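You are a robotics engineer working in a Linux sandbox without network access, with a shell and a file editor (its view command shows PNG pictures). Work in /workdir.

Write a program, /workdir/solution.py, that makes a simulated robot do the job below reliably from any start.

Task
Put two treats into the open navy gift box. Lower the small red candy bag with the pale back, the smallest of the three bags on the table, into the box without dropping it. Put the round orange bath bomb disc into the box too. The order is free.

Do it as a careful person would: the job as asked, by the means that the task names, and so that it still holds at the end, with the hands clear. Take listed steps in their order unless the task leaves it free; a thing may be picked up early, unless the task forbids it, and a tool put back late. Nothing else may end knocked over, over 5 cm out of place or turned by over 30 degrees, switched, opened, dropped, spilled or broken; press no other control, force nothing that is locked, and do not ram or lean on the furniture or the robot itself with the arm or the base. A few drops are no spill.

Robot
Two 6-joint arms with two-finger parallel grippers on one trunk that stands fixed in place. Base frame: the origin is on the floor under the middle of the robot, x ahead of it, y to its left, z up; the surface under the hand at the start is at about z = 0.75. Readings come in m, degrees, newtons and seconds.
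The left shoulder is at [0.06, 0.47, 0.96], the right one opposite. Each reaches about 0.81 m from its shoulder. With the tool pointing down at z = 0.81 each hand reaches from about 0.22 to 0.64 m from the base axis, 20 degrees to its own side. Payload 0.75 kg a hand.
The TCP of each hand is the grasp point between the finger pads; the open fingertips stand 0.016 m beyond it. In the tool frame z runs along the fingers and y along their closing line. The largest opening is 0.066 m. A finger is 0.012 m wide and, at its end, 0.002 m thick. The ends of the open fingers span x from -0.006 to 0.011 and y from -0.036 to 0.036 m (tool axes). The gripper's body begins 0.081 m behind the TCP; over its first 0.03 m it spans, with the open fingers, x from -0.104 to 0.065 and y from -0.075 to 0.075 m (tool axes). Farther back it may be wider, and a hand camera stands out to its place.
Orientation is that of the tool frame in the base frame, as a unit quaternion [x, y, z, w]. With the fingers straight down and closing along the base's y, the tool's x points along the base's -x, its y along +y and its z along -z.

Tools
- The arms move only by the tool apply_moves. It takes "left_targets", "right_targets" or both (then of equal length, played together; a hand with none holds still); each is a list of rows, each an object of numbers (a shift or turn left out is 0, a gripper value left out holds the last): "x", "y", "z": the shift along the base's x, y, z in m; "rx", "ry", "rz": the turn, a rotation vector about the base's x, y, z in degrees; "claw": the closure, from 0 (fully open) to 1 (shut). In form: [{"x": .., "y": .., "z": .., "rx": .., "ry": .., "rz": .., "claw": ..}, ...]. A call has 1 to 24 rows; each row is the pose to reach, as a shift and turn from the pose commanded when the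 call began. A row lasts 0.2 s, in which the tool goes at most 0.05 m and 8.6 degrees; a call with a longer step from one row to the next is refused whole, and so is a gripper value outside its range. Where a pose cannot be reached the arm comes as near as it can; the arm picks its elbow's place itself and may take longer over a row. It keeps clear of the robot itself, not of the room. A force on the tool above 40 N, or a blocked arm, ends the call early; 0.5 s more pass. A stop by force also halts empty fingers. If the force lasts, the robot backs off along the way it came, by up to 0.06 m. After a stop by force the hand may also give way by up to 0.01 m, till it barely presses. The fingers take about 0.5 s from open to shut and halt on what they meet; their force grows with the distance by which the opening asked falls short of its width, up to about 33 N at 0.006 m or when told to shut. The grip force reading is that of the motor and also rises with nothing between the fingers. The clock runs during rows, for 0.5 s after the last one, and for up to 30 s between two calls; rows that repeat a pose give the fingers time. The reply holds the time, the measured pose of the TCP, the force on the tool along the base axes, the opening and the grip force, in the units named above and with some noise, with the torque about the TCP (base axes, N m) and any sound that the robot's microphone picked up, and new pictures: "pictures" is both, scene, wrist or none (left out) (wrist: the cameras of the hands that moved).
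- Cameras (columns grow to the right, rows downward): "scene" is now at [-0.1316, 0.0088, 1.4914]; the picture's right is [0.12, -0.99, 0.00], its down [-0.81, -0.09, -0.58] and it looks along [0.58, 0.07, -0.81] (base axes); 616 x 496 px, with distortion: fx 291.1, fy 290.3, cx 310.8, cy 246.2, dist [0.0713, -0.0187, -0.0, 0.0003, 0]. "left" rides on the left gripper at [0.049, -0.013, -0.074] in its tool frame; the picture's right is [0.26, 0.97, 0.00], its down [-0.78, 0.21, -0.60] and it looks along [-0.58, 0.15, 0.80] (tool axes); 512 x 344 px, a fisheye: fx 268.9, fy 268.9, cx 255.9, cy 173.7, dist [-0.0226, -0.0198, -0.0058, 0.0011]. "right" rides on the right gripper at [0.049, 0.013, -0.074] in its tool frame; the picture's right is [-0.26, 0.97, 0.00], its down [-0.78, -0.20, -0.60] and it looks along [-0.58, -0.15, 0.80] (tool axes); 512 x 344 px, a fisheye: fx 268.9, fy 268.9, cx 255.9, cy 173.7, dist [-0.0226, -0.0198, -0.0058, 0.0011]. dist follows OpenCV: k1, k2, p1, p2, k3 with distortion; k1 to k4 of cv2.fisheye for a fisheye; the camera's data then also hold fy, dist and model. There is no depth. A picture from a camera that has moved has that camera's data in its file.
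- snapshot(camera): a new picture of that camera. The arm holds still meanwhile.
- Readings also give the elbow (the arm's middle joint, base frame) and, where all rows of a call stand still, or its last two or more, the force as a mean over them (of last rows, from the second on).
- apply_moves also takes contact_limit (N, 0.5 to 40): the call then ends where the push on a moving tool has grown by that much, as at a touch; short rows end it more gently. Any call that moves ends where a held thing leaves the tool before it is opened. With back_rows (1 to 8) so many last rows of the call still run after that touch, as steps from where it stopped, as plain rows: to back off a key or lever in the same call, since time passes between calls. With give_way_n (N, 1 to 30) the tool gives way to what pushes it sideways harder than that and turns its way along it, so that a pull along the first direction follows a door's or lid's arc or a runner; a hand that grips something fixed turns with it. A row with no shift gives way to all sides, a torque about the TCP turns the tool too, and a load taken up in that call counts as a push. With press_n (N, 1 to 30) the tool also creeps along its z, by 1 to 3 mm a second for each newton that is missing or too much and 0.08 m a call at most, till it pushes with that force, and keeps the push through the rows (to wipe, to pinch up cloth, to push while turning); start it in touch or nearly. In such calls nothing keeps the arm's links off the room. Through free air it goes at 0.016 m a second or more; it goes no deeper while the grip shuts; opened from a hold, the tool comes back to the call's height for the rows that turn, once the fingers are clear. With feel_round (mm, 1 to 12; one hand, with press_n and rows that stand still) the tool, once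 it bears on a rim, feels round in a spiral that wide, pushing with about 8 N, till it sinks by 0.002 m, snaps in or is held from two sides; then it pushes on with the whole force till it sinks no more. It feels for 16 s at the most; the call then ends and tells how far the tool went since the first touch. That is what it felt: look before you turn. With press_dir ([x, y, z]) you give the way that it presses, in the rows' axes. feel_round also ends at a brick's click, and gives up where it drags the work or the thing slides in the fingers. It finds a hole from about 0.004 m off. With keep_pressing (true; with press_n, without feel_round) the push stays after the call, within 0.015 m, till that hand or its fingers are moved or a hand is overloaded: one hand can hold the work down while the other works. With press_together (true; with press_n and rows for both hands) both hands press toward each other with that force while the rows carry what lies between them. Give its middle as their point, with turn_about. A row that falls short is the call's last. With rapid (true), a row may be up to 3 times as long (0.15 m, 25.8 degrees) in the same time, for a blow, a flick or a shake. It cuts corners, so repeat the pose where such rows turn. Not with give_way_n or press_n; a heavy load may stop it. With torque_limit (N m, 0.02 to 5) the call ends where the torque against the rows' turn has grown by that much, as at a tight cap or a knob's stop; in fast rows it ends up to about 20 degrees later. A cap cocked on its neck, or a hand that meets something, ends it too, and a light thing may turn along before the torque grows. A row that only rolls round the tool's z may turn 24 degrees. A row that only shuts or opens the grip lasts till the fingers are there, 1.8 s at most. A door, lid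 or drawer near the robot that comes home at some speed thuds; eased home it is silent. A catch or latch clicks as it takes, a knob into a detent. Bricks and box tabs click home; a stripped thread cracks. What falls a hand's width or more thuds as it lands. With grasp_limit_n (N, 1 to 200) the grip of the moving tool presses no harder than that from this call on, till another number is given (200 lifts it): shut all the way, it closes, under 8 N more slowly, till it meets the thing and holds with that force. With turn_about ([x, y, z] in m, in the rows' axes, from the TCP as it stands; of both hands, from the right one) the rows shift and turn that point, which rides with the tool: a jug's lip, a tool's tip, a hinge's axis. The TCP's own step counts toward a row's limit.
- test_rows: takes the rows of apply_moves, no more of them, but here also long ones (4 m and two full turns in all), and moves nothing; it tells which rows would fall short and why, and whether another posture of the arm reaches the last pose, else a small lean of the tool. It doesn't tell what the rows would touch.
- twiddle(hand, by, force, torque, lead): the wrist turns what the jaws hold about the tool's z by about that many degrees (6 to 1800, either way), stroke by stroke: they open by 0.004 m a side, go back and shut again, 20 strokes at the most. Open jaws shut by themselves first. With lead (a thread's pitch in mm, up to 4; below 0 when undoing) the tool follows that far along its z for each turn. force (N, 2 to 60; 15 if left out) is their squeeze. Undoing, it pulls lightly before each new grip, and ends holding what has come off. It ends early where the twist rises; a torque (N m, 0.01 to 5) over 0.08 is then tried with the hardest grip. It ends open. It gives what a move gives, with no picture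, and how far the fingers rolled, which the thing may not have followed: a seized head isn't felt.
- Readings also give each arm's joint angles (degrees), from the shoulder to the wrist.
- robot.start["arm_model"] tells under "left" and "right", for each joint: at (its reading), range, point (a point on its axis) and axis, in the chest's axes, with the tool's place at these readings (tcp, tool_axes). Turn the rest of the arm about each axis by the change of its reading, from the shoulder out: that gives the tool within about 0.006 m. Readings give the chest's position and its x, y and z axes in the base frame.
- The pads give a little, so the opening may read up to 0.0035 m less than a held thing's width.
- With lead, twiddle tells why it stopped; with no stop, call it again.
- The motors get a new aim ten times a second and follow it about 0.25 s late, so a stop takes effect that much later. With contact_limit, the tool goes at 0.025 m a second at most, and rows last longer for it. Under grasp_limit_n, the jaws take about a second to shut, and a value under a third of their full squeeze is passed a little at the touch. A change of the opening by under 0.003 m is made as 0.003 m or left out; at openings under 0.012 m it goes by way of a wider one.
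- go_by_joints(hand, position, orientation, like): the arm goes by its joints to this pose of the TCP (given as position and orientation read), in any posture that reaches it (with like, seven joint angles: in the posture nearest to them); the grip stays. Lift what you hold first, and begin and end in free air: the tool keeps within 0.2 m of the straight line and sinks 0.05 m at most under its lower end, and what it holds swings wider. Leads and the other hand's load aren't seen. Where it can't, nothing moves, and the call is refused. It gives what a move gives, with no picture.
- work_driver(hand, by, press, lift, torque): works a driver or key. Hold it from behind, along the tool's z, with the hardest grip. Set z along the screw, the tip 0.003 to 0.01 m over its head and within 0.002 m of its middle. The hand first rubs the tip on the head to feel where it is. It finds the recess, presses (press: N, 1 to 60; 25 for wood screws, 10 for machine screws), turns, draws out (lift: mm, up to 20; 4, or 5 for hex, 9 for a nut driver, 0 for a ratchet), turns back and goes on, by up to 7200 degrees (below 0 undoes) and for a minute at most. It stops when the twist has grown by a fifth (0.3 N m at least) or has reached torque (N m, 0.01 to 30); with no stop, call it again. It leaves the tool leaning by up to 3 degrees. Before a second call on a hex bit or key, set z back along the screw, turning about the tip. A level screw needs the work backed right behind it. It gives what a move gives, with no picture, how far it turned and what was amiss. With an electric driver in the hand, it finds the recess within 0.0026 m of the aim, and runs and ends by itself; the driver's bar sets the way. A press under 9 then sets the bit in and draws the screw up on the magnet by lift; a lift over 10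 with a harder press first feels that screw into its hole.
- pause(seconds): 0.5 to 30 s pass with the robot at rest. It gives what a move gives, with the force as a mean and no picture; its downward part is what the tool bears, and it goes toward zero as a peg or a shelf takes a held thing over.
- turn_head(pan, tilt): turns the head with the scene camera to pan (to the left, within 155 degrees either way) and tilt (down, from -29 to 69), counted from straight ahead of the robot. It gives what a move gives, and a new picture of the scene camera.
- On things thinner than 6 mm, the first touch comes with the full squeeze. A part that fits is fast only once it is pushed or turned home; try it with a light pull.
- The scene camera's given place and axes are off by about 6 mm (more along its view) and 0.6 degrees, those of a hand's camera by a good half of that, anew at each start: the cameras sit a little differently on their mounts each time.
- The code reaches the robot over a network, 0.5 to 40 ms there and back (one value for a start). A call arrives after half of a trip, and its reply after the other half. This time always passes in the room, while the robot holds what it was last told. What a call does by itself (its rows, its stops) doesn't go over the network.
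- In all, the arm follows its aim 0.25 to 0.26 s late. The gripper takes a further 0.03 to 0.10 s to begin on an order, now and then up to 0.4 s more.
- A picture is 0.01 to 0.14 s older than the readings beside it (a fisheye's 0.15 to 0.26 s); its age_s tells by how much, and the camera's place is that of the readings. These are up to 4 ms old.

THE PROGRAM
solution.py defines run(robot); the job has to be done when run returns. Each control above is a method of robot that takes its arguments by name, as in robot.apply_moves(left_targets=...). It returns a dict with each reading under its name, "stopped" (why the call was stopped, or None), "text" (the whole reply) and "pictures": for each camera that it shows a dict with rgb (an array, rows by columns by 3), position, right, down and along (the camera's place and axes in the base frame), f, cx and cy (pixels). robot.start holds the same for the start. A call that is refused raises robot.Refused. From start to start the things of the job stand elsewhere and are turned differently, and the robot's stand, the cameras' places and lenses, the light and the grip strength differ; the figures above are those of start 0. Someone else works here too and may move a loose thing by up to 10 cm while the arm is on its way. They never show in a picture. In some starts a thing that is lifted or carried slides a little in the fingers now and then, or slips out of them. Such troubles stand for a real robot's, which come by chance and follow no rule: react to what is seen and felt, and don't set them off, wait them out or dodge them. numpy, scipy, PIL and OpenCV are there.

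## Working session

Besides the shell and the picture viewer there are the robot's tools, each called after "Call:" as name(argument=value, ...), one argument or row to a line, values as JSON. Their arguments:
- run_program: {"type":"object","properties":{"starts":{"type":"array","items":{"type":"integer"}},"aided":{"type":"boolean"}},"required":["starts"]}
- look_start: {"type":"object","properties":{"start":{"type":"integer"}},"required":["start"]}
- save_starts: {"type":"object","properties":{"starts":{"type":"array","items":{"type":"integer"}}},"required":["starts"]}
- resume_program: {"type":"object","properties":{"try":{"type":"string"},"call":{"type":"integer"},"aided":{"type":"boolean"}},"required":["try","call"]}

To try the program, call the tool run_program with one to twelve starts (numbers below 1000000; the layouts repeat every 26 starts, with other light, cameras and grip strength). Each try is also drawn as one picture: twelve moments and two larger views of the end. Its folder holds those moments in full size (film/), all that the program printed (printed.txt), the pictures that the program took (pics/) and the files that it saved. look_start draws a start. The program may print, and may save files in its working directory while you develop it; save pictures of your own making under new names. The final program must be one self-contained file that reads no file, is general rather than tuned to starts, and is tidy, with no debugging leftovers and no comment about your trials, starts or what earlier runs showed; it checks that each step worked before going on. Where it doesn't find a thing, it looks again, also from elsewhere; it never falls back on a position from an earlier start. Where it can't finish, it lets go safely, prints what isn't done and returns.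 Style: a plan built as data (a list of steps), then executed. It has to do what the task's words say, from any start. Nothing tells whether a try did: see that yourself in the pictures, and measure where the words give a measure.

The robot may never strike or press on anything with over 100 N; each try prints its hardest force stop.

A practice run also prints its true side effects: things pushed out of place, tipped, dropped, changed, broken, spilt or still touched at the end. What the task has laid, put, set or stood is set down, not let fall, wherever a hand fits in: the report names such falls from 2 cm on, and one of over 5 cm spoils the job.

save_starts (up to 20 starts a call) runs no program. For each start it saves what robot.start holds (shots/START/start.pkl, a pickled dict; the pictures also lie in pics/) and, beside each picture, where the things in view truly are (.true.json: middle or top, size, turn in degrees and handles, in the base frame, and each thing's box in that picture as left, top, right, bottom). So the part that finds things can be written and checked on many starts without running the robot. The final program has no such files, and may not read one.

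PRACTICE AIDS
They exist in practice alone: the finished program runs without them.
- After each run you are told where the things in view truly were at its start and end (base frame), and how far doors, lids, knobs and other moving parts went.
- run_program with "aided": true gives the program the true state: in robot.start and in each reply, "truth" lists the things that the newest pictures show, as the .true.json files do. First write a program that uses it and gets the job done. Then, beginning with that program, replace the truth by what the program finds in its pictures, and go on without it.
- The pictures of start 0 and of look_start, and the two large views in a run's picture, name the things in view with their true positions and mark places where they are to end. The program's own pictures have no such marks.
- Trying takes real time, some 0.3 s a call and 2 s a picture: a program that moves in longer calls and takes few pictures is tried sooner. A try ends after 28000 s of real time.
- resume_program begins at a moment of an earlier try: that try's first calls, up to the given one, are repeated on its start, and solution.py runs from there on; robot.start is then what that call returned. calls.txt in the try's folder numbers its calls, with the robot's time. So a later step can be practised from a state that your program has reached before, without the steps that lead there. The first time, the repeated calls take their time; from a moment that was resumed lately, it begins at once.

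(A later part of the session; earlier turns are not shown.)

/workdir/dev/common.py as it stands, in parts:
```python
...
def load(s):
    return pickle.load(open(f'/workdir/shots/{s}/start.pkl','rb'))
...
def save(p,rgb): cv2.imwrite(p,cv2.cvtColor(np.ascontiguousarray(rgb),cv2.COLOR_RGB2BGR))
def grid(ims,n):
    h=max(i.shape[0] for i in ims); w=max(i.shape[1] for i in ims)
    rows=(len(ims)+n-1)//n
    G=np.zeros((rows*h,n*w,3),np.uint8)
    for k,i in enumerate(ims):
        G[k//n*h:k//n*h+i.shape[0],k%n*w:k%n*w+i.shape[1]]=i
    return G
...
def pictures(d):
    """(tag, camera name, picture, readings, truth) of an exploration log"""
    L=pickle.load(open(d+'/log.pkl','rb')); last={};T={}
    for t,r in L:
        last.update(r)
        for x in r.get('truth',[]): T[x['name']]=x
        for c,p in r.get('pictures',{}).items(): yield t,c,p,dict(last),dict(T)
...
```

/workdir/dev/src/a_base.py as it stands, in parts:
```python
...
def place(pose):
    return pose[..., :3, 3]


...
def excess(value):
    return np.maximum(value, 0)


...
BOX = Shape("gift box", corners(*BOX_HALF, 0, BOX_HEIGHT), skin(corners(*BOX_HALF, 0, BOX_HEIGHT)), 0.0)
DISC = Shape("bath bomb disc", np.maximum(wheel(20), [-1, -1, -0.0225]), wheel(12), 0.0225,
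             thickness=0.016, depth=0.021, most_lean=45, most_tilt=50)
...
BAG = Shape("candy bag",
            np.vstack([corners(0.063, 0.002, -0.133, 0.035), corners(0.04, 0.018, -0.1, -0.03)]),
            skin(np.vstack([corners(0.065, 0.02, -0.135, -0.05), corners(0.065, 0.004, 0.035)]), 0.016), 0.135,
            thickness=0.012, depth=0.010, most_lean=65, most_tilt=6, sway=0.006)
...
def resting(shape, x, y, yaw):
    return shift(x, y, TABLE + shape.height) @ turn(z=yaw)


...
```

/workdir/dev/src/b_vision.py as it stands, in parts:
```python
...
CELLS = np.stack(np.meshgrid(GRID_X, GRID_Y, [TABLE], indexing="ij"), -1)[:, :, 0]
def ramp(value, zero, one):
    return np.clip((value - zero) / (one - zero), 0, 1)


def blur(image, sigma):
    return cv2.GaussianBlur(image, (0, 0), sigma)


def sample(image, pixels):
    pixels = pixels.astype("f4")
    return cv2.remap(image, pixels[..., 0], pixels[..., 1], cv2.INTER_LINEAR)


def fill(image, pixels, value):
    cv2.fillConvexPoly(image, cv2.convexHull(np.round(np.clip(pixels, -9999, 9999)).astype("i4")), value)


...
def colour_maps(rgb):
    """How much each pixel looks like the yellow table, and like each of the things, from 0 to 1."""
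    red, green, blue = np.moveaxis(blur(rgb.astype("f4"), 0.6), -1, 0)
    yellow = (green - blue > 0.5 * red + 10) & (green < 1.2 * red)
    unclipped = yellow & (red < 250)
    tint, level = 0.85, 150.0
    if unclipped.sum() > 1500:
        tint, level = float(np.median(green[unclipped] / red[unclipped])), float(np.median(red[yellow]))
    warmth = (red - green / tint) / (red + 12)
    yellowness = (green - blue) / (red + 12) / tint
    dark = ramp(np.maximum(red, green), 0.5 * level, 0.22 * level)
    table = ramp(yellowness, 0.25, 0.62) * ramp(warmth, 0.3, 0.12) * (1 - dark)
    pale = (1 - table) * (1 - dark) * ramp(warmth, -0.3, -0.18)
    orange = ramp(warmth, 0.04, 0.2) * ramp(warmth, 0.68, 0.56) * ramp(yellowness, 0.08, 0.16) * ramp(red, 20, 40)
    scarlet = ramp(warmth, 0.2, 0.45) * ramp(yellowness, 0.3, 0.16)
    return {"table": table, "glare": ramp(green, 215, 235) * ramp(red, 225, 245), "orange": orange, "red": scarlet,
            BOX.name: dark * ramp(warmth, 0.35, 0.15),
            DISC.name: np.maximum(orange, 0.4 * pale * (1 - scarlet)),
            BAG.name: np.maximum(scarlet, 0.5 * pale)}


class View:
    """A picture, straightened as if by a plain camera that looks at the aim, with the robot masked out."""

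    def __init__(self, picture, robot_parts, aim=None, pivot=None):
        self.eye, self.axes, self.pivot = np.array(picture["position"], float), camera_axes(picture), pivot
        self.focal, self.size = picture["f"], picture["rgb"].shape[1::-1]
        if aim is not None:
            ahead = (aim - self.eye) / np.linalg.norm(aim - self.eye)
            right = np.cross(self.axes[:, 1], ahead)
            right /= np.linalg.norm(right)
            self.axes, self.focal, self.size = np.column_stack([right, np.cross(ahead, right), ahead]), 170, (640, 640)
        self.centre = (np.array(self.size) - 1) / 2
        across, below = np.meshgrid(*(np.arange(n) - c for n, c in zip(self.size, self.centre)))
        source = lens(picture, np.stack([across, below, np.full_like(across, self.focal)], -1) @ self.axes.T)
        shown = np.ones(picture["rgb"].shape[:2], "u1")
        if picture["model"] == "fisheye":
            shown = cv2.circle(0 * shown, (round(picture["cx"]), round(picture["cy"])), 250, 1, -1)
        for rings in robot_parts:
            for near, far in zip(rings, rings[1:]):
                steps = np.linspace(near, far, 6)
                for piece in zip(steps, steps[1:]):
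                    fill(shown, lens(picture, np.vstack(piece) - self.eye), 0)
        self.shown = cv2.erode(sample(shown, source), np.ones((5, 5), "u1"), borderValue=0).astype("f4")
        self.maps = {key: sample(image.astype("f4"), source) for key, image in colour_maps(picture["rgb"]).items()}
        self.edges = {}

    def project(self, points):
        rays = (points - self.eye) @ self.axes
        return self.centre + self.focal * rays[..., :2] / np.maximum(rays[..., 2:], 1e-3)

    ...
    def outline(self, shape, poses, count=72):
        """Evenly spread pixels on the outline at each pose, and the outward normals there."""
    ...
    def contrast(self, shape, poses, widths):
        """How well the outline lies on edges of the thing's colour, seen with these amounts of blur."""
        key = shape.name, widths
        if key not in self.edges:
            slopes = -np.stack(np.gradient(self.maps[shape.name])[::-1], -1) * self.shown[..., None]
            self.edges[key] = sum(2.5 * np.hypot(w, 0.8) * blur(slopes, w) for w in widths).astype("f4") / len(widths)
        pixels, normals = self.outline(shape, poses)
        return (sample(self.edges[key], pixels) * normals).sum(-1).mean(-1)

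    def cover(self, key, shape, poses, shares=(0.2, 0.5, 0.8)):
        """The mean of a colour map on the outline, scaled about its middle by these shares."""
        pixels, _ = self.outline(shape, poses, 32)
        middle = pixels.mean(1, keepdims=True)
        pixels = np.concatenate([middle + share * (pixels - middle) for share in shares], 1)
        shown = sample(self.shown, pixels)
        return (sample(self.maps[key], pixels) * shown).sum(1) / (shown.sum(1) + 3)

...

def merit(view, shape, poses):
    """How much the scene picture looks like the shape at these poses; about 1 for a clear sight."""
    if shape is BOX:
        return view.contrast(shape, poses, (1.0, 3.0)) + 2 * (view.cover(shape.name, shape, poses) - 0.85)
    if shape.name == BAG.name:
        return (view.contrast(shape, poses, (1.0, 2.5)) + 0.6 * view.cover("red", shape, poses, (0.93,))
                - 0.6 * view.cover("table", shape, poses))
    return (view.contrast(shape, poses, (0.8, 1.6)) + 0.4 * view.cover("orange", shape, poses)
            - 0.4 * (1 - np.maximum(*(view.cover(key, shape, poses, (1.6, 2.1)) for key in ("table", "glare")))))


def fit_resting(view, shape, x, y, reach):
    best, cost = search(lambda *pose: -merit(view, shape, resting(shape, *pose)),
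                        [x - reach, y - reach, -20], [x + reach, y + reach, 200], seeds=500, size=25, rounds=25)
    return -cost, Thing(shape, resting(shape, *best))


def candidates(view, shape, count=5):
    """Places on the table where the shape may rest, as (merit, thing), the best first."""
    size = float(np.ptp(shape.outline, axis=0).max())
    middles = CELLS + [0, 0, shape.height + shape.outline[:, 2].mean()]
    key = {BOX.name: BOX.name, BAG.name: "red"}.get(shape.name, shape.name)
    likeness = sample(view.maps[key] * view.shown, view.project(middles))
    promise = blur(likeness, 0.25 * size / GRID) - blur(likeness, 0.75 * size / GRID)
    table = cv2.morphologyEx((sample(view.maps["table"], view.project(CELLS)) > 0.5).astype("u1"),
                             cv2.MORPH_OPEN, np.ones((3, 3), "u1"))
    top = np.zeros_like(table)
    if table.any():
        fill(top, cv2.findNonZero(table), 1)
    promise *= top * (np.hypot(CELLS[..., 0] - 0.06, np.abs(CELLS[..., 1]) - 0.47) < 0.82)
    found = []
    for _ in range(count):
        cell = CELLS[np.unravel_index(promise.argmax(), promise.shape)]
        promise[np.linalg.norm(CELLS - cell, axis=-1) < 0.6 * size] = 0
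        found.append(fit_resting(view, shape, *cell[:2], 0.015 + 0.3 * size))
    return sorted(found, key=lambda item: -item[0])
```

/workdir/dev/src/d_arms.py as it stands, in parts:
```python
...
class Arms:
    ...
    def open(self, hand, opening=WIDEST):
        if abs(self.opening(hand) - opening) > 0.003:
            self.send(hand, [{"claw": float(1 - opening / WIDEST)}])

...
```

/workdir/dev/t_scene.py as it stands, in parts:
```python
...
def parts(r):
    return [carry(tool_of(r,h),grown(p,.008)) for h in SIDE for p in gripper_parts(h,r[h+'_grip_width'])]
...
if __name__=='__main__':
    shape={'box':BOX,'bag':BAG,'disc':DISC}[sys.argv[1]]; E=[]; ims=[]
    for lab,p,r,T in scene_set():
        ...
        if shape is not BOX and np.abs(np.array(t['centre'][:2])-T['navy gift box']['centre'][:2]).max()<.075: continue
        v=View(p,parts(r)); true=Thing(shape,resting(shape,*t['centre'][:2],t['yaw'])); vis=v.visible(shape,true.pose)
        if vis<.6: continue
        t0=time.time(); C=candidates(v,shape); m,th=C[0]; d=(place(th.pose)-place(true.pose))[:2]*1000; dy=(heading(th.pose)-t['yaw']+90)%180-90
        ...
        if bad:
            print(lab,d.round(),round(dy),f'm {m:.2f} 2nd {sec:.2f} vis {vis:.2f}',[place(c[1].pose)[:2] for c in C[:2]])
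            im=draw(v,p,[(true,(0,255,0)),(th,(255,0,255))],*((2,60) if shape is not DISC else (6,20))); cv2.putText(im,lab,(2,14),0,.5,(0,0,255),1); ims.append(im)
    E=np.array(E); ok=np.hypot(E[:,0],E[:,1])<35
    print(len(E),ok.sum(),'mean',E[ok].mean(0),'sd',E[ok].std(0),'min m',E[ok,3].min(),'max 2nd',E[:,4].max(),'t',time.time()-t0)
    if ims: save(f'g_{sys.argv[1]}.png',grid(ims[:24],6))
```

View /workdir/dev/g_box.png

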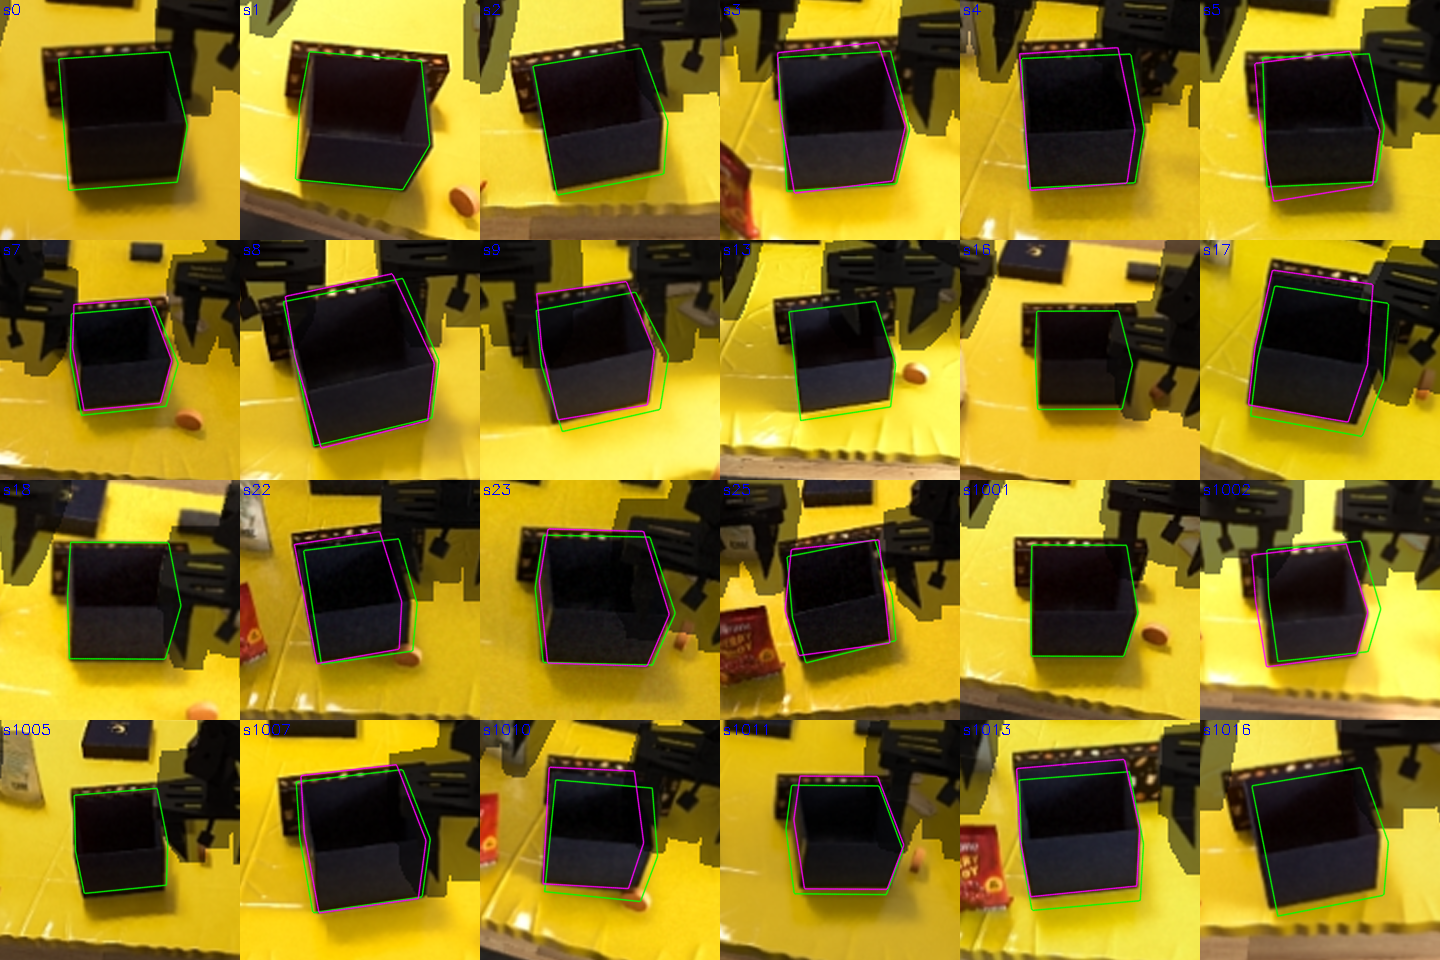

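View /workdir/dev/g_bag.png

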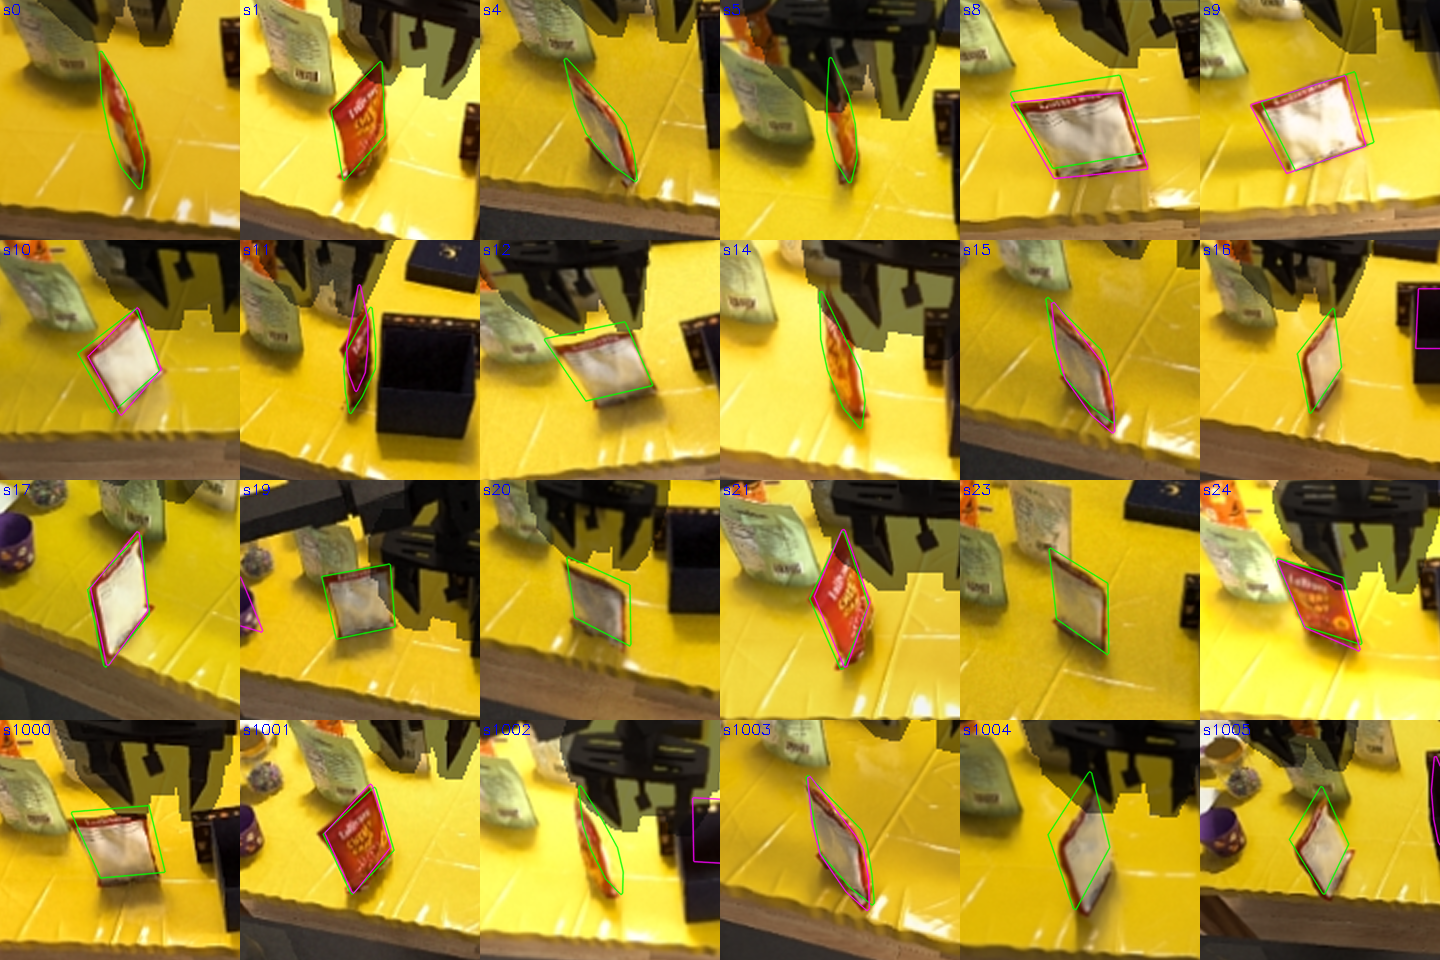

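```bash
cd /workdir/dev; cat > t_maps.py <<'EOF'
import sys
from common import load,save,grid
exec(''.join(open('src/'+f).read() for f in('a_base.py','b_vision.py')))
ims=[]
for s in sys.argv[1:]:
    rgb=load(int(s))['pictures']['scene']['rgb']; m=colour_maps(rgb); c=np.s_[90:400,70:550]
    ims+=[rgb[c],(255*np.stack([m['red'],m['table'],m[BOX.name]],-1)).astype('u1')[c],(255*np.stack([m['orange'],m[DISC.name],m[BAG.name]],-1)).astype('u1')[c]]
save('g0.png',grid(ims,3))
EOF
python3 t_maps.py 0 20 1002
```

```text
(no output)
```

View /workdir/dev/g0.png

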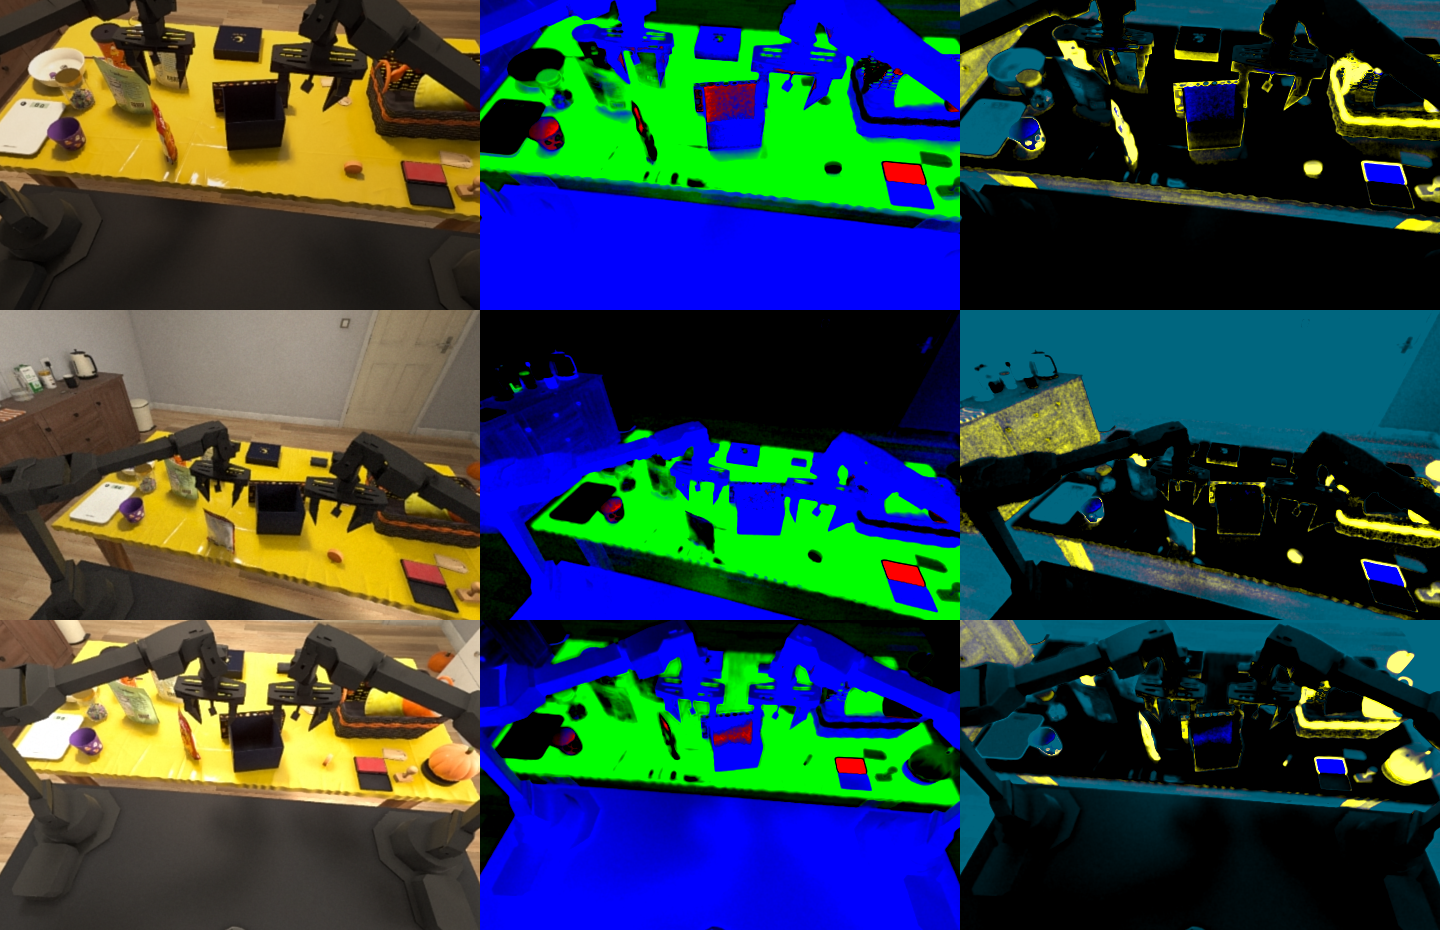

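```bash
cd /workdir/dev; cat > /tmp/e.py <<'EOF'
import sys,glob; sys.path.insert(0,'/workdir/dev')
from common import *
def lv(rgb):
    r,g,b=np.moveaxis(rgb.astype('f4'),-1,0); y=(g-b>.4*r+10)&(g<1.2*r); return np.median(rgb[y],0),round(float(rgb.mean()))
for d in sorted(glob.glob('/workdir/runs/005_*')):
    o=[]
    for t,c,p,r,T in pictures(d):
        if c=='scene' and len(o)<3: o.append((t[:8],round(np.degrees(np.arcsin(-p['along'][2]))),*lv(p['rgb'])))
    print(d[-8:],o)
L=[(s,*lv(load(s)['pictures']['scene']['rgb']),round(np.degrees(np.arcsin(-load(s)['pictures']['scene']['along'][2])))) for s in list(range(26))+list(range(1000,1060))]
L.sort(key=lambda x:-x[1][1]); print(L[:10]); print(L[-5:])
print(np.corrcoef([l[1][1] for l in L],[l[3] for l in L]))
EOF
python3 /tmp/e.py | sed 's/array//g'
```

```text
5_start1 [('start', 60, ([254., 226.,  69.]), 96), ('survey', 48, ([253., 211.,  49.]), 99), ('disc', 48, ([245., 198.,  32.]), 92)]
_start10 [('start', 55, ([193., 159.,  15.]), 73), ('survey', 48, ([193., 159.,  14.]), 79), ('disc', 48, ([191., 158.,  14.]), 79)]
_start13 [('start', 40, ([228., 195.,  39.]), 95), ('survey', 48, ([231., 199.,  36.]), 93), ('disc', 48, ([231., 200.,  37.]), 92)]
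_start14 [('start', 60, ([254., 233.,  82.]), 100), ('survey', 48, ([254., 221.,  60.]), 109), ('disc', 48, ([252., 202.,  35.]), 98)]
_start17 [('start', 53, ([215., 185.,  15.]), 78), ('survey', 48, ([203., 174.,  11.]), 83), ('disc', 48, ([192., 165.,   9.]), 79)]
5_start2 [('start', 52, ([247., 215.,  57.]), 94), ('survey', 48, ([241., 203.,  39.]), 96), ('disc', 48, ([232., 191.,  25.]), 90)]
_start22 [('start', 60, ([192., 155.,  18.]), 76), ('survey', 48, ([186., 150.,  16.]), 76), ('disc', 48, ([175., 141.,  16.]), 72)]
_start23 [('start', 44, ([205., 167.,  18.]), 83), ('survey', 48, ([208., 170.,  19.]), 81), ('disc', 48, ([204., 167.,  19.]), 79)]
_start24 [('start', 56, ([255., 242.,  63.]), 114), ('survey', 48, ([254., 234.,  48.]), 117), ('disc', 48, ([254., 221.,  38.]), 112)]
5_start4 [('start', 56, ([214., 174.,  24.]), 74), ('survey', 48, ([208., 168.,  20.]), 88), ('disc', 48, ([191., 154.,  18.]), 80)]
5_start8 [('start', 50, ([234., 194.,  35.]), 90), ('survey', 48, ([230., 189.,  30.]), 98), ('disc', 48, ([221., 181.,  27.]), 91)]
5_start9 [('start', 51, ([222., 185.,  26.]), 87), ('survey', 48, ([218., 182.,  22.]), 92), ('disc', 48, ([215., 179.,  22.]), 92)]
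[(1035, ([254., 243.,  73.]), 98, 60), (24, ([255., 242.,  63.]), 114, 56), (1002, ([254., 238.,  79.]), 114, 60), (1052, ([254., 236.,  77.]), 97, 55), (14, ([254., 233.,  82.]), 100, 60), (1009, ([254., 227.,  44.]), 97, 58), (1033, ([254., 227.,  53.]), 97, 52), (1, ([254., 226.,  69.]), 96, 60), (1053, ([252., 223.,  57.]), 112, 44), (1059, ([253., 222.,  48.]), 115, 36)]
[(1025, ([186., 153.,  16.]), 74, 48), (1050, ([184., 149.,  12.]), 81, 39), (1032, ([186., 148.,   9.]), 70, 43), (1046, ([179., 148.,  17.]), 75, 53), (1006, ([174., 145.,  11.]), 67, 44)]
[[1.         0.36854808]
 [0.36854808 1.        ]]
```

```bash
cd /workdir/dev; python3 - <<'EOF'
s=open('src/b_vision.py').read()
a=s.index('    warmth = (red - green / tint)'); b=s.index('class View')
s=s[:a]+'''    warmth = (red - green / tint) / (red + 0.06 * level)
    yellowness = (green - blue) / (red + 0.06 * level) / tint
    warm = ramp(warmth, 0.06, 0.24) * ramp(red, 0.16 * level, 0.3 * level)
    dark = ramp(np.maximum(red, green), 0.55 * level, 0.25 * level) * (1 - warm) * ramp(yellowness, 0.75, 0.4)
    table = ramp(yellowness, 0.25, 0.62) * ramp(warmth, 0.3, 0.1) * (1 - dark)
    solid = excess(1 - table - dark)
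    orange = warm * ramp(warmth, 0.72, 0.6) * ramp(yellowness, 0.06, 0.14)
    return {"table": table, "glare": ramp(green, 215, 235) * ramp(red, 225, 245), "orange": orange, "warm": warm,
            BOX.name: dark, DISC.name: np.maximum(orange, 0.4 * solid * (1 - warm)), BAG.name: np.maximum(warm, 0.6 * solid)}


'''+s[b:]
s=s.replace('''        return (sample(self.edges[key], pixels) * normals).sum(-1).mean(-1)
''','''        strength = (sample(self.edges[key], pixels) * normals).sum(-1)
        if shape is BOX:
            strength *= ramp(normals @ self.away, 0.8, 0.6)
        return strength.mean(-1)
''')
s=s.replace("        self.edges = {}\n\n    def project","        self.edges = {}\n        self.away = self.axes[0, :2] / np.linalg.norm(self.axes[0, :2])\n\n    def project")
s=s.replace('''view.cover("red", shape, poses, (0.93,))''','''view.cover("warm", shape, poses, (0.93,))''')
s=s.replace('''{BOX.name: BOX.name, BAG.name: "red"}.get(shape.name, shape.name)''','shape.name')
s=s.replace('count=5','count=7')
open('src/b_vision.py','w').write(s)
EOF
(python3 t_scene.py box > /tmp/box.txt &  python3 t_scene.py bag > /tmp/bag.txt; wait); tail -25 /tmp/box.txt | cut -c1-150; tail -25 /tmp/bag.txt | cut -c1-150
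```

```text
s1057 [26. -0.] -90 m 0.70 2nd 0.55 vis 0.71 [array([0.54 , 0.132]), array([0.542, 0.133])]
s1059 [12.  5.] -89 m 0.55 2nd 0.31 vis 0.65 [array([0.556, 0.001]), array([0.556, 0.001])]
005/23/3 [16. -3.] 90 m 0.75 2nd 0.22 vis 1.00 [array([ 0.51 , -0.075]), array([ 0.507, -0.076])]
005/8/3 [7. 2.] -88 m 0.74 2nd 0.20 vis 1.00 [array([ 0.43 , -0.014]), array([ 0.427, -0.014])]
005/9/3 [31. 15.] -88 m 0.74 2nd 0.00 vis 1.00 [array([ 0.553, -0.051]), array([ 0.565, -0.057])]
009/2/36 [ 0. 14.] 8 m 0.27 2nd -0.11 vis 1.00 [array([0.438, 0.048]), array([0.469, 0.026])]
009/5/30 [ 15. -14.] -13 m 0.55 2nd -0.09 vis 1.00 [array([0.51, 0.07]), array([0.51 , 0.071])]
009/5/31 [ 13. -14.] -13 m 0.54 2nd -0.09 vis 1.00 [array([0.508, 0.07 ]), array([0.508, 0.07 ])]
009/5/46 [ 1. 13.] -76 m 0.14 2nd -0.08 vis 1.00 [array([0.496, 0.097]), array([0.509, 0.094])]
010/0/30 [ 14. -16.] -11 m 0.62 2nd -0.01 vis 1.00 [array([0.508, 0.035]), array([0.51 , 0.035])]
010/0/31 [ 22. -19.] -15 m 0.63 2nd -0.01 vis 1.00 [array([0.516, 0.032]), array([0.509, 0.034])]
010/10/46 [ 17. -16.] -9 m 0.23 2nd -0.28 vis 1.00 [array([0.619, 0.02 ]), array([0.62, 0.02])]
010/13/34 [466. 152.] 80 m 0.04 2nd 0.04 vis 1.00 [array([0.897, 0.186]), array([0.442, 0.035])]
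010/18/21 [8. 3.] -87 m 0.73 2nd -0.00 vis 1.00 [array([0.596, 0.037]), array([0.595, 0.037])]
010/18/39 [-53.  -4.] 84 m 0.04 2nd -0.10 vis 1.00 [array([ 0.543, -0.007]), array([0.563, 0.015])]
010/22/34 [ 3. 12.] 1 m 0.13 2nd 0.05 vis 1.00 [array([0.491, 0.082]), array([0.49 , 0.082])]
010/23/3 [16. -4.] 88 m 0.75 2nd 0.25 vis 1.00 [array([ 0.51 , -0.076]), array([ 0.499, -0.075])]
010/23/18 [16. -4.] 88 m 0.75 2nd 0.23 vis 1.00 [array([ 0.51 , -0.076]), array([ 0.507, -0.074])]
010/23/19 [15. -2.] -90 m 0.75 2nd 0.23 vis 1.00 [array([ 0.509, -0.074]), array([ 0.507, -0.075])]
010/23/34 [-1. -3.] -6 m 0.24 2nd -0.02 vis 1.00 [array([ 0.493, -0.075]), array([ 0.5  , -0.081])]
010/9/3 [30. 16.] -88 m 0.75 2nd -0.01 vis 1.00 [array([ 0.552, -0.05 ]), array([ 0.565, -0.052])]
010/9/18 [33.  9.] 88 m 0.58 2nd -0.01 vis 1.00 [array([ 0.555, -0.057]), array([ 0.557, -0.057])]
010/9/19 [33.  9.] 88 m 0.58 2nd -0.01 vis 1.00 [array([ 0.555, -0.057]), array([ 0.557, -0.057])]
010/9/34 [361. 179.] 79 m -0.00 2nd -0.00 vis 1.00 [array([0.883, 0.113]), array([ 0.538, -0.052])]
137 133 mean [ 13.023   2.21  -12.868   0.699   0.22 ] sd [ 9.882  7.885 48.375  0.138  0.166] min m 0.12581638957008012 max 2nd 0.546313529222747 t 0
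009/5/15 [ 185. -676.] -17 m 0.64 2nd 0.64 vis 1.00 [array([ 0.698, -0.309]), array([0.744, 0.633])]
009/5/30 [ 190. -676.] -19 m 0.63 2nd 0.63 vis 1.00 [array([ 0.703, -0.309]), array([0.742, 0.631])]
009/5/31 [231. 265.] 50 m 0.63 2nd 0.63 vis 1.00 [array([0.744, 0.632]), array([ 0.362, -0.613])]
010/0/3 [ 346. -675.] -20 m 0.67 2nd 0.67 vis 1.00 [array([ 0.73 , -0.376]), array([0.755, 0.582])]
010/0/15 [ 344. -675.] -20 m 0.68 2nd 0.68 vis 1.00 [array([ 0.728, -0.376]), array([0.761, 0.585])]
010/0/30 [ 341. -675.] -20 m 0.67 2nd 0.67 vis 1.00 [array([ 0.725, -0.376]), array([0.757, 0.582])]
010/0/31 [ 345. -675.] -19 m 0.68 2nd 0.68 vis 1.00 [array([ 0.729, -0.376]), array([0.757, 0.583])]
010/10/3 [ -1. -10.] 4 m 0.79 2nd 0.75 vis 1.00 [array([0.42 , 0.308]), array([ 0.788, -0.323])]
010/10/15 [ -1. -10.] 3 m 0.80 2nd 0.75 vis 1.00 [array([0.42 , 0.308]), array([ 0.789, -0.324])]
010/10/30 [ -0. -10.] 3 m 0.80 2nd 0.76 vis 1.00 [array([0.421, 0.308]), array([ 0.787, -0.323])]
010/10/31 [ -1. -10.] 3 m 0.80 2nd 0.75 vis 1.00 [array([0.42 , 0.308]), array([ 0.787, -0.323])]
010/17/3 [11.  0.] 2 m 0.90 2nd 0.69 vis 1.00 [array([0.382, 0.404]), array([ 0.796, -0.311])]
010/17/15 [11.  0.] 2 m 0.90 2nd 0.69 vis 1.00 [array([0.382, 0.404]), array([ 0.801, -0.311])]
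010/17/30 [11. -0.] 1 m 0.91 2nd 0.69 vis 1.00 [array([0.382, 0.404]), array([ 0.801, -0.311])]
010/17/31 [10. -1.] 1 m 0.90 2nd 0.69 vis 1.00 [array([0.381, 0.403]), array([ 0.8  , -0.311])]
010/18/3 [ 134. -603.] 13 m 0.76 2nd 0.76 vis 1.00 [array([ 0.702, -0.309]), array([0.54 , 0.285])]
010/18/20 [ 137. -604.] 12 m 0.74 2nd 0.74 vis 1.00 [array([ 0.705, -0.31 ]), array([0.539, 0.285])]
010/18/21 [ 132. -604.] 13 m 0.76 2nd 0.76 vis 1.00 [array([ 0.7 , -0.31]), array([0.539, 0.285])]
010/23/3 [ 208. -602.] -57 m 0.70 2nd 0.70 vis 1.00 [array([ 0.708, -0.37 ]), array([ 0.67 , -0.652])]
010/23/18 [ 209. -602.] -58 m 0.70 2nd 0.70 vis 1.00 [array([ 0.709, -0.37 ]), array([ 0.672, -0.652])]
010/23/19 [ 207. -602.] -57 m 0.70 2nd 0.70 vis 1.00 [array([ 0.707, -0.37 ]), array([0.766, 0.585])]
010/9/3 [-4. 12.] -1 m 0.73 2nd 0.68 vis 1.00 [array([0.355, 0.203]), array([ 0.734, -0.409])]
010/9/18 [-4. 13.] -1 m 0.73 2nd 0.67 vis 1.00 [array([0.355, 0.204]), array([ 0.737, -0.409])]
010/9/19 [-4. 12.] -1 m 0.73 2nd 0.67 vis 1.00 [array([0.355, 0.203]), array([ 0.727, -0.406])]
127 88 mean [2.892 1.25  0.109 0.979 0.62 ] sd [13.023  9.375  4.775  0.203  0.081] min m 0.5719980939305584 max 2nd 0.7922834613149146 t 0.3019115924
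```

```bash
cd /workdir/dev; python3 - <<'EOF'
s=open('src/b_vision.py').read()
s=s.replace('''"warm": warm,
            BOX.name: dark,''','''"warm": warm,
            "dark": dark, "solid": solid, BOX.name: ramp(green - blue, 0.65 * tint * level, 0) * (1 - solid * ramp(red, 0.3 * level, 0.6 * level)),''')
a=s.index('def merit'); b=s.index('def fit_resting')
s=s[:a]+'''def merit(view, shape, poses):
    """How much the scene picture looks like the shape at these poses; about 1 for a clear sight."""
    if shape is BOX:
        return 1.3 * view.contrast(shape, poses, (0.8, 2.0)) + 1.5 * (view.cover("dark", shape, poses) - 0.9)
    if shape.name == BAG.name:
        return (view.contrast(shape, poses, (0.8, 2.0)) + 0.5 * view.cover("warm", shape, poses, (0.93,))
                - 0.6 * (1 - view.cover("solid", shape, poses)) - 0.6 * (0.8 - view.cover("table", shape, poses, (1.2, 1.4))))
    return (view.contrast(shape, poses, (0.8, 1.6)) + 0.4 * view.cover("orange", shape, poses)
            - 0.4 * (1 - np.maximum(*(view.cover(key, shape, poses, (1.6, 2.1)) for key in ("table", "glare")))))


'''+s[b:]
s=s.replace('key = shape.name\n','key = "dark" if shape is BOX else shape.name\n')
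open('src/b_vision.py','w').write(s)
t=open('t_scene.py').read()
t=t.replace("        v=View(p,parts(r));","        if shape is BOX and np.abs(np.array(T['candy bag']['centre'][:2])-t['centre'][:2]).max()<.075: continue\n        key=(lab.rsplit('/',1)[0],tuple(np.round(t['centre'],2)))\n        if key in seen: continue\n        seen.add(key)\n        v=View(p,parts(r));")
t=t.replace("E=[]; ims=[]","E=[]; ims=[]; seen=set()")
t=t.replace("print(lab,d.round(),round(dy),f'm {m:.2f} 2nd {sec:.2f} vis {vis:.2f}',[place(c[1].pose)[:2] for c in C[:2]])","print(lab,d.round().astype(int),round(dy),f'm {m:.2f} 2nd {sec:.2f} vis {vis:.2f}',*[place(c[1].pose)[:2].round(2) for c in C if c[0]==sec][:1],end=' | ')")
t=t.replace("print(len(E),ok.sum(),'mean',E[ok].mean(0),'sd',E[ok].std(0)","E[:,2]=(E[:,2]+45)%90-45; print('\\n',len(E),ok.sum(),'mean',E[ok].mean(0),'sd',E[ok].std(0)")
t=t.replace("if vis<.6: continue","if vis<.75: continue")
open('t_scene.py','w').write(t)
EOF
(python3 t_scene.py box > /tmp/box.txt &  python3 t_scene.py bag > /tmp/bag.txt; wait); cat /tmp/box.txt /tmp/bag.txt
```

```text
s0 [11 -2] 0 m 0.45 2nd 0.24 vis 0.86 [ 0.57 -0.77] | s5 [-1  2] 1 m 0.45 2nd 0.25 vis 0.79 [ 0.51 -0.69] | s1010 [22 23] -87 m 0.55 2nd 0.26 vis 0.77 [ 0.71 -0.47] | s1011 [19 -7] -89 m 0.45 2nd 0.00 vis 0.79 [0.88 0.13] | s1030 [10  7] -88 m 0.55 2nd 0.24 vis 0.93 [ 0.9  -0.47] | s1056 [ 6 11] 0 m 0.51 2nd 0.26 vis 0.92 [ 0.9  -0.49] | s1058 [-13   6] 1 m 0.41 2nd 0.17 vis 0.87 [ 0.78 -0.41] | 005/9/3 [26 14] -87 m 0.60 2nd 0.05 vis 1.00 [0.88 0.11] | 009/5/30 [ 12 -17] -16 m 0.40 2nd -0.05 vis 1.00 [0.87 0.18] | 
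 85 85 mean [ 6.143  1.683 -0.503  0.631  0.164] sd [10.022  7.79   2.32   0.092  0.113] min m 0.40396037744429747 max 2nd 0.38736555718507365 t 0.230072021484375
s4 [ 46 326] 42 m 0.10 2nd 0.10 vis 1.00 [0.38 0.62] | s12 [-23 -16] -2 m 0.50 2nd 0.30 vis 0.84 [ 0.36 -0.7 ] | s15 [326 271] -74 m 0.35 2nd 0.35 vis 1.00 [0.66 0.59] | s20 [-17   1] -4 m 0.50 2nd 0.28 vis 0.93 [ 0.41 -0.66] | s23 [261 353] 8 m 0.44 2nd 0.44 vis 1.00 [0.76 0.58] | s1003 [330 277] -76 m 0.34 2nd 0.34 vis 1.00 [0.66 0.59] | s1011 [251 345] 7 m 0.47 2nd 0.47 vis 1.00 [0.75 0.58] | s1018 [   9 -898] 35 m 0.25 2nd 0.25 vis 1.00 [ 0.34 -0.6 ] | s1023 [-24  -8] -1 m 0.52 2nd 0.37 vis 0.91 [ 0.36 -0.73] | s1025 [16 15] 12 m 0.64 2nd 0.22 vis 0.77 [0.67 0.56] | s1026 [ -59 -937] -54 m 0.36 2nd 0.36 vis 0.90 [ 0.36 -0.69] | s1029 [  33 -949] -36 m 0.35 2nd 0.35 vis 1.00 [ 0.36 -0.63] | s1044 [323 253] -66 m 0.22 2nd 0.22 vis 1.00 [0.65 0.55] | s1052 [-5 -3] -1 m 0.36 2nd 0.18 vis 0.90 [ 0.37 -0.69] | s1055 [  49 -944] -13 m 0.32 2nd 0.32 vis 1.00 [ 0.38 -0.63] | s1058 [-31  -3] 1 m 0.51 2nd 0.48 vis 1.00 [0.72 0.64] | s1059 [-18  -4] 0 m 0.49 2nd 0.38 vis 1.00 [0.8  0.55] | 005/14/3 [369 375] 39 m 0.41 2nd 0.41 vis 1.00 [0.78 0.61] | 005/23/3 [264 351] 8 m 0.43 2nd 0.43 vis 1.00 [0.76 0.58] | 005/4/3 [402 286] 23 m 0.37 2nd 0.37 vis 1.00 [0.73 0.58] | 009/5/3 [226 261] 51 m 0.41 2nd 0.41 vis 1.00 [0.74 0.63] | 010/0/3 [372 283] 47 m 0.46 2nd 0.46 vis 1.00 [0.76 0.58] | 010/23/3 [264 352] 10 m 0.42 2nd 0.42 vis 1.00 [0.76 0.58] | 
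 95 79 mean [-0.072  0.449 -0.248  0.868  0.27 ] sd [14.74   9.41   4.01   0.204  0.115] min m 0.3583303666257989 max 2nd 0.4826080085694846 t 0.37412381172180176
```

```bash
cd /workdir/dev; python3 - <<'EOF'
s=open('src/b_vision.py').read()
a=s.index('def candidates')
s=s[:a]+'''def candidates(view, shape, count=4):
    """Places on the table where the shape may rest, as (merit, thing), the best first."""
    size = float(np.ptp(shape.outline, axis=0).max())
    table = cv2.morphologyEx((sample(view.maps["table"], view.project(CELLS)) > 0.5).astype("u1"),
                             cv2.MORPH_OPEN, np.ones((3, 3), "u1"))
    likely = np.zeros_like(table)
    if table.any():
        fill(likely, cv2.findNonZero(table), 1)
    likely &= np.hypot(CELLS[..., 0] - 0.06, np.abs(CELLS[..., 1]) - 0.47) < 0.78
    middles = view.project(CELLS + [0, 0, shape.height + shape.outline[:, 2].mean()])
    likely &= sample(blur(view.maps[shape.name] * view.shown, 1.5), middles) > 0.2
    stride = 1 if size < 0.1 else 2
    cells = CELLS[::stride, ::stride][likely[::stride, ::stride] > 0]
    yaws = np.arange(0, 180, 45 / stride ** 2)
    promise = np.array([merit(view, shape, resting(shape, *cells.T[:2], yaw)) for yaw in yaws]).max(0) if len(cells) else []
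    found = []
    while len(found) < count and len(cells):
        cell = cells[promise.argmax()]
        found.append(fit_resting(view, shape, *cell[:2], 0.012 + 0.12 * size))
        others = np.linalg.norm(cells - cell, axis=-1) > 0.4 * size
        cells, promise = cells[others], promise[others]
    return sorted(found, key=lambda item: -item[0])
'''
open('src/b_vision.py','w').write(s)
EOF
(python3 t_scene.py disc > /tmp/disc.txt &  python3 t_scene.py bag > /tmp/bag.txt; wait); cat /tmp/disc.txt /tmp/bag.txt
```

```text
s0 [ 6 -2] 9 m 1.07 2nd 0.94 vis 1.00 [0.53 0.38] | s1 [-4 -5] -12 m 0.91 2nd 0.71 vis 1.00 [0.76 0.58] | s2 [2 7] 6 m 0.93 2nd 0.71 vis 1.00 [0.36 0.25] | s4 [-6 -3] -3 m 1.02 2nd 0.86 vis 1.00 [0.32 0.26] | s9 [468 802] -32 m 0.81 2nd 0.81 vis 1.00 [0.77 0.55] | s10 [14 -4] -28 m 1.04 2nd 0.70 vis 1.00 [0.83 0.63] | s12 [-7 -9] 9 m 0.89 2nd 0.64 vis 1.00 [0.82 0.66] | s14 [ -4 511] 83 m 0.95 2nd 0.95 vis 1.00 [0.38 0.21] | s15 [2 0] -26 m 0.96 2nd 0.64 vis 1.00 [0.43 0.4 ] | s18 [-11   1] 13 m 0.91 2nd 0.79 vis 1.00 [0.51 0.3 ] | s20 [0 6] -24 m 1.07 2nd 0.71 vis 1.00 [0.81 0.59] | s22 [ 1 12] -30 m 1.02 2nd 0.75 vis 1.00 [0.35 0.33] | s24 [415 750] 71 m 0.74 2nd 0.74 vis 1.00 [0.75 0.64] | s1001 [-6  0] -25 m 0.97 2nd 0.68 vis 1.00 [0.75 0.63] | s1002 [-31 523] 79 m 1.01 2nd 1.01 vis 1.00 [0.35 0.23] | s1003 [0 6] -28 m 0.95 2nd 0.75 vis 1.00 [0.32 0.29] | s1008 [13  3] -31 m 0.99 2nd 0.59 vis 1.00 [ 0.53 -0.72] | s1009 [ 0 11] 18 m 0.84 2nd 0.79 vis 1.00 [0.61 0.33] | s1010 [14 13] -32 m 0.95 2nd 0.74 vis 1.00 [0.36 0.33] | s1012 [-14   7] -21 m 0.89 2nd 0.70 vis 1.00 [0.73 0.61] | s1013 [-62 510] -70 m 0.70 2nd 0.70 vis 0.78 [0.42 0.34] | s1014 [ 7 -2] 6 m 1.03 2nd 0.87 vis 1.00 [0.36 0.28] | s1018 [ 2 18] -15 m 0.92 2nd 0.81 vis 1.00 [0.32 0.27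] | s1021 [2 7] 5 m 1.05 2nd 0.84 vis 1.00 [0.46 0.24] | s1023 [-12   4] 0 m 0.95 2nd 0.74 vis 1.00 [0.74 0.51] | s1024 [2 6] -28 m 1.01 2nd 0.65 vis 1.00 [ 0.49 -0.63] | s1027 [-20  22] -29 m 0.96 2nd 0.70 vis 1.00 [0.3 0.4] | s1028 [ 4 -2] -2 m 0.92 2nd 0.90 vis 1.00 [0.37 0.2 ] | s1029 [-8  7] -25 m 0.98 2nd 0.78 vis 1.00 [0.32 0.28] | s1035 [4 4] 18 m 0.89 2nd 0.79 vis 1.00 [0.61 0.33] | s1038 [ 3 -2] -3 m 0.73 2nd 0.68 vis 1.00 [0.45 0.29] | s1039 [-8 -2] 14 m 0.93 2nd 0.69 vis 1.00 [0.4  0.24] | s1040 [2 2] 7 m 1.06 2nd 0.88 vis 1.00 [0.35 0.28] | s1041 [-12   0] -19 m 0.92 2nd 0.80 vis 1.00 [0.58 0.32] | s1042 [ 4 11] 8 m 0.92 2nd 0.70 vis 1.00 [0.35 0.24] | s1044 [-131  408] 4 m 0.86 2nd 0.86 vis 1.00 [0.32 0.27] | s1047 [2 4] 6 m 0.80 2nd 0.75 vis 1.00 [0.46 0.23] | s1049 [0 8] 4 m 0.83 2nd 0.72 vis 1.00 [0.78 0.55] | s1050 [13 -4] -24 m 1.03 2nd 0.67 vis 1.00 [ 0.47 -0.64] | s1052 [ 6 -3] 25 m 0.80 2nd 0.67 vis 1.00 [0.77 0.58] | s1053 [ 8 -1] 23 m 0.83 2nd 0.70 vis 1.00 [0.33 0.39] | s1054 [-10 502] 83 m 0.96 2nd 0.96 vis 1.00 [0.37 0.2 ] | s1055 [10 13] -2 m 0.84 2nd 0.69 vis 1.00 [0.44 0.43] | s1058 [-16   7] 5 m 1.14 2nd 0.94 vis 1.00 [0.51 0.31] | s1059 [0 2] -8 m 0.90 2nd 0.72 vis 1.00 [0.8  0.53] | 005/1/3 [-6 -3] -7 m 0.93 2nd 0.81 vis 1.00 [0.58 0.32] | 005/10/3 [14 -5] -26 m 1.06 2nd 0.72 vis 1.00 [0.82 0.62] | 005/13/3 [13 -1] -2 m 0.92 2nd 0.67 vis 1.00 [0.41 0.36] | 005/14/3 [ -5 510] 84 m 0.99 2nd 0.99 vis 1.00 [0.38 0.21] | 005/22/3 [-1 10] -27 m 1.00 2nd 0.75 vis 1.00 [0.35 0.33] | 005/23/3 [-5  2] -1 m 0.96 2nd 0.74 vis 1.00 [ 0.79 -0.37] | 005/24/3 [103 400] -22 m 0.69 2nd 0.69 vis 1.00 [0.44 0.29] | 005/4/3 [-7 -3] -5 m 1.06 2nd 0.88 vis 1.00 [0.44 0.38] | 005/9/3 [ 525 -155] 27 m 0.72 2nd 0.72 vis 1.00 [ 0.83 -0.41] | 009/5/3 [-10   3] 16 m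 1.06 2nd 0.88 vis 1.00 [0.49 0.35] | 009/5/15 [-2  3] 5 m 0.90 2nd 0.89 vis 1.00 [0.48 0.35] | 010/0/3 [ 7 -2] 6 m 1.11 2nd 0.92 vis 1.00 [0.53 0.38] | 010/0/15 [171 385] 1 m 0.91 2nd 0.91 vis 1.00 [0.53 0.38] | 010/10/3 [14 -6] -25 m 1.06 2nd 0.73 vis 1.00 [0.82 0.62] | 010/10/15 [ 9 -5] -31 m 1.05 2nd 0.73 vis 1.00 [0.82 0.62] | 010/17/15 [19  8] -23 m 1.04 2nd 0.68 vis 1.00 [0.41 0.49] | 010/18/3 [-10   3] 7 m 0.99 2nd 0.80 vis 1.00 [0.51 0.3 ] | 010/22/3 [-1 10] -29 m 1.02 2nd 0.75 vis 1.00 [0.35 0.33] | 010/23/3 [-5  2] -1 m 0.97 2nd 0.75 vis 1.00 [ 0.79 -0.37] | 010/9/3 [ 526 -155] 24 m 0.71 2nd 0.71 vis 1.00 [ 0.83 -0.41] | 
 93 81 mean [ 0.661  2.609 -4.173  0.979  0.73 ] sd [ 9.139  6.15  14.685  0.086  0.09 ] min m 0.7260842534406305 max 2nd 1.0121368045977919 t 0.8667385578155518
s12 [-22 -16] -2 m 0.50 2nd 0.30 vis 0.84 [ 0.36 -0.7 ] | s20 [-17   1] -4 m 0.50 2nd 0.28 vis 0.93 [ 0.41 -0.66] | s23 [260 352] 8 m 0.44 2nd 0.44 vis 1.00 [0.76 0.58] | s1000 [-21   2] -6 m 0.52 2nd 0.30 vis 0.87 [0.64 0.54] | s1011 [252 345] 8 m 0.47 2nd 0.47 vis 1.00 [0.75 0.58] | s1018 [-9  2] -2 m 0.49 2nd 0.25 vis 1.00 [ 0.34 -0.6 ] | s1023 [-24  -8] -1 m 0.52 2nd 0.33 vis 0.91 [ 0.33 -0.69] | s1025 [14 14] 13 m 0.65 2nd 0.55 vis 0.77 [0.53 0.26] | s1026 [ -58 -938] -52 m 0.37 2nd 0.37 vis 0.90 [ 0.36 -0.69] | s1052 [-5 -3] -1 m 0.36 2nd 0.21 vis 0.90 [ 0.37 -0.7 ] | s1058 [-31  -3] 1 m 0.51 2nd 0.48 vis 1.00 [0.72 0.64] | s1059 [-18  -4] 0 m 0.49 2nd 0.38 vis 1.00 [0.8  0.54] | 005/23/3 [264 352] 9 m 0.43 2nd 0.43 vis 1.00 [0.76 0.58] | 005/4/3 [-22 -11] -4 m 0.56 2nd 0.37 vis 1.00 [0.74 0.58] | 010/23/3 [264 352] 9 m 0.42 2nd 0.42 vis 1.00 [0.76 0.58] | 
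 95 90 mean [-1.417 -0.172 -0.252  0.843  0.312] sd [14.476  9.183  4.127  0.21   0.117] min m 0.35854369453665363 max 2nd 0.5853824995976907 t 0.8322861194610596
```

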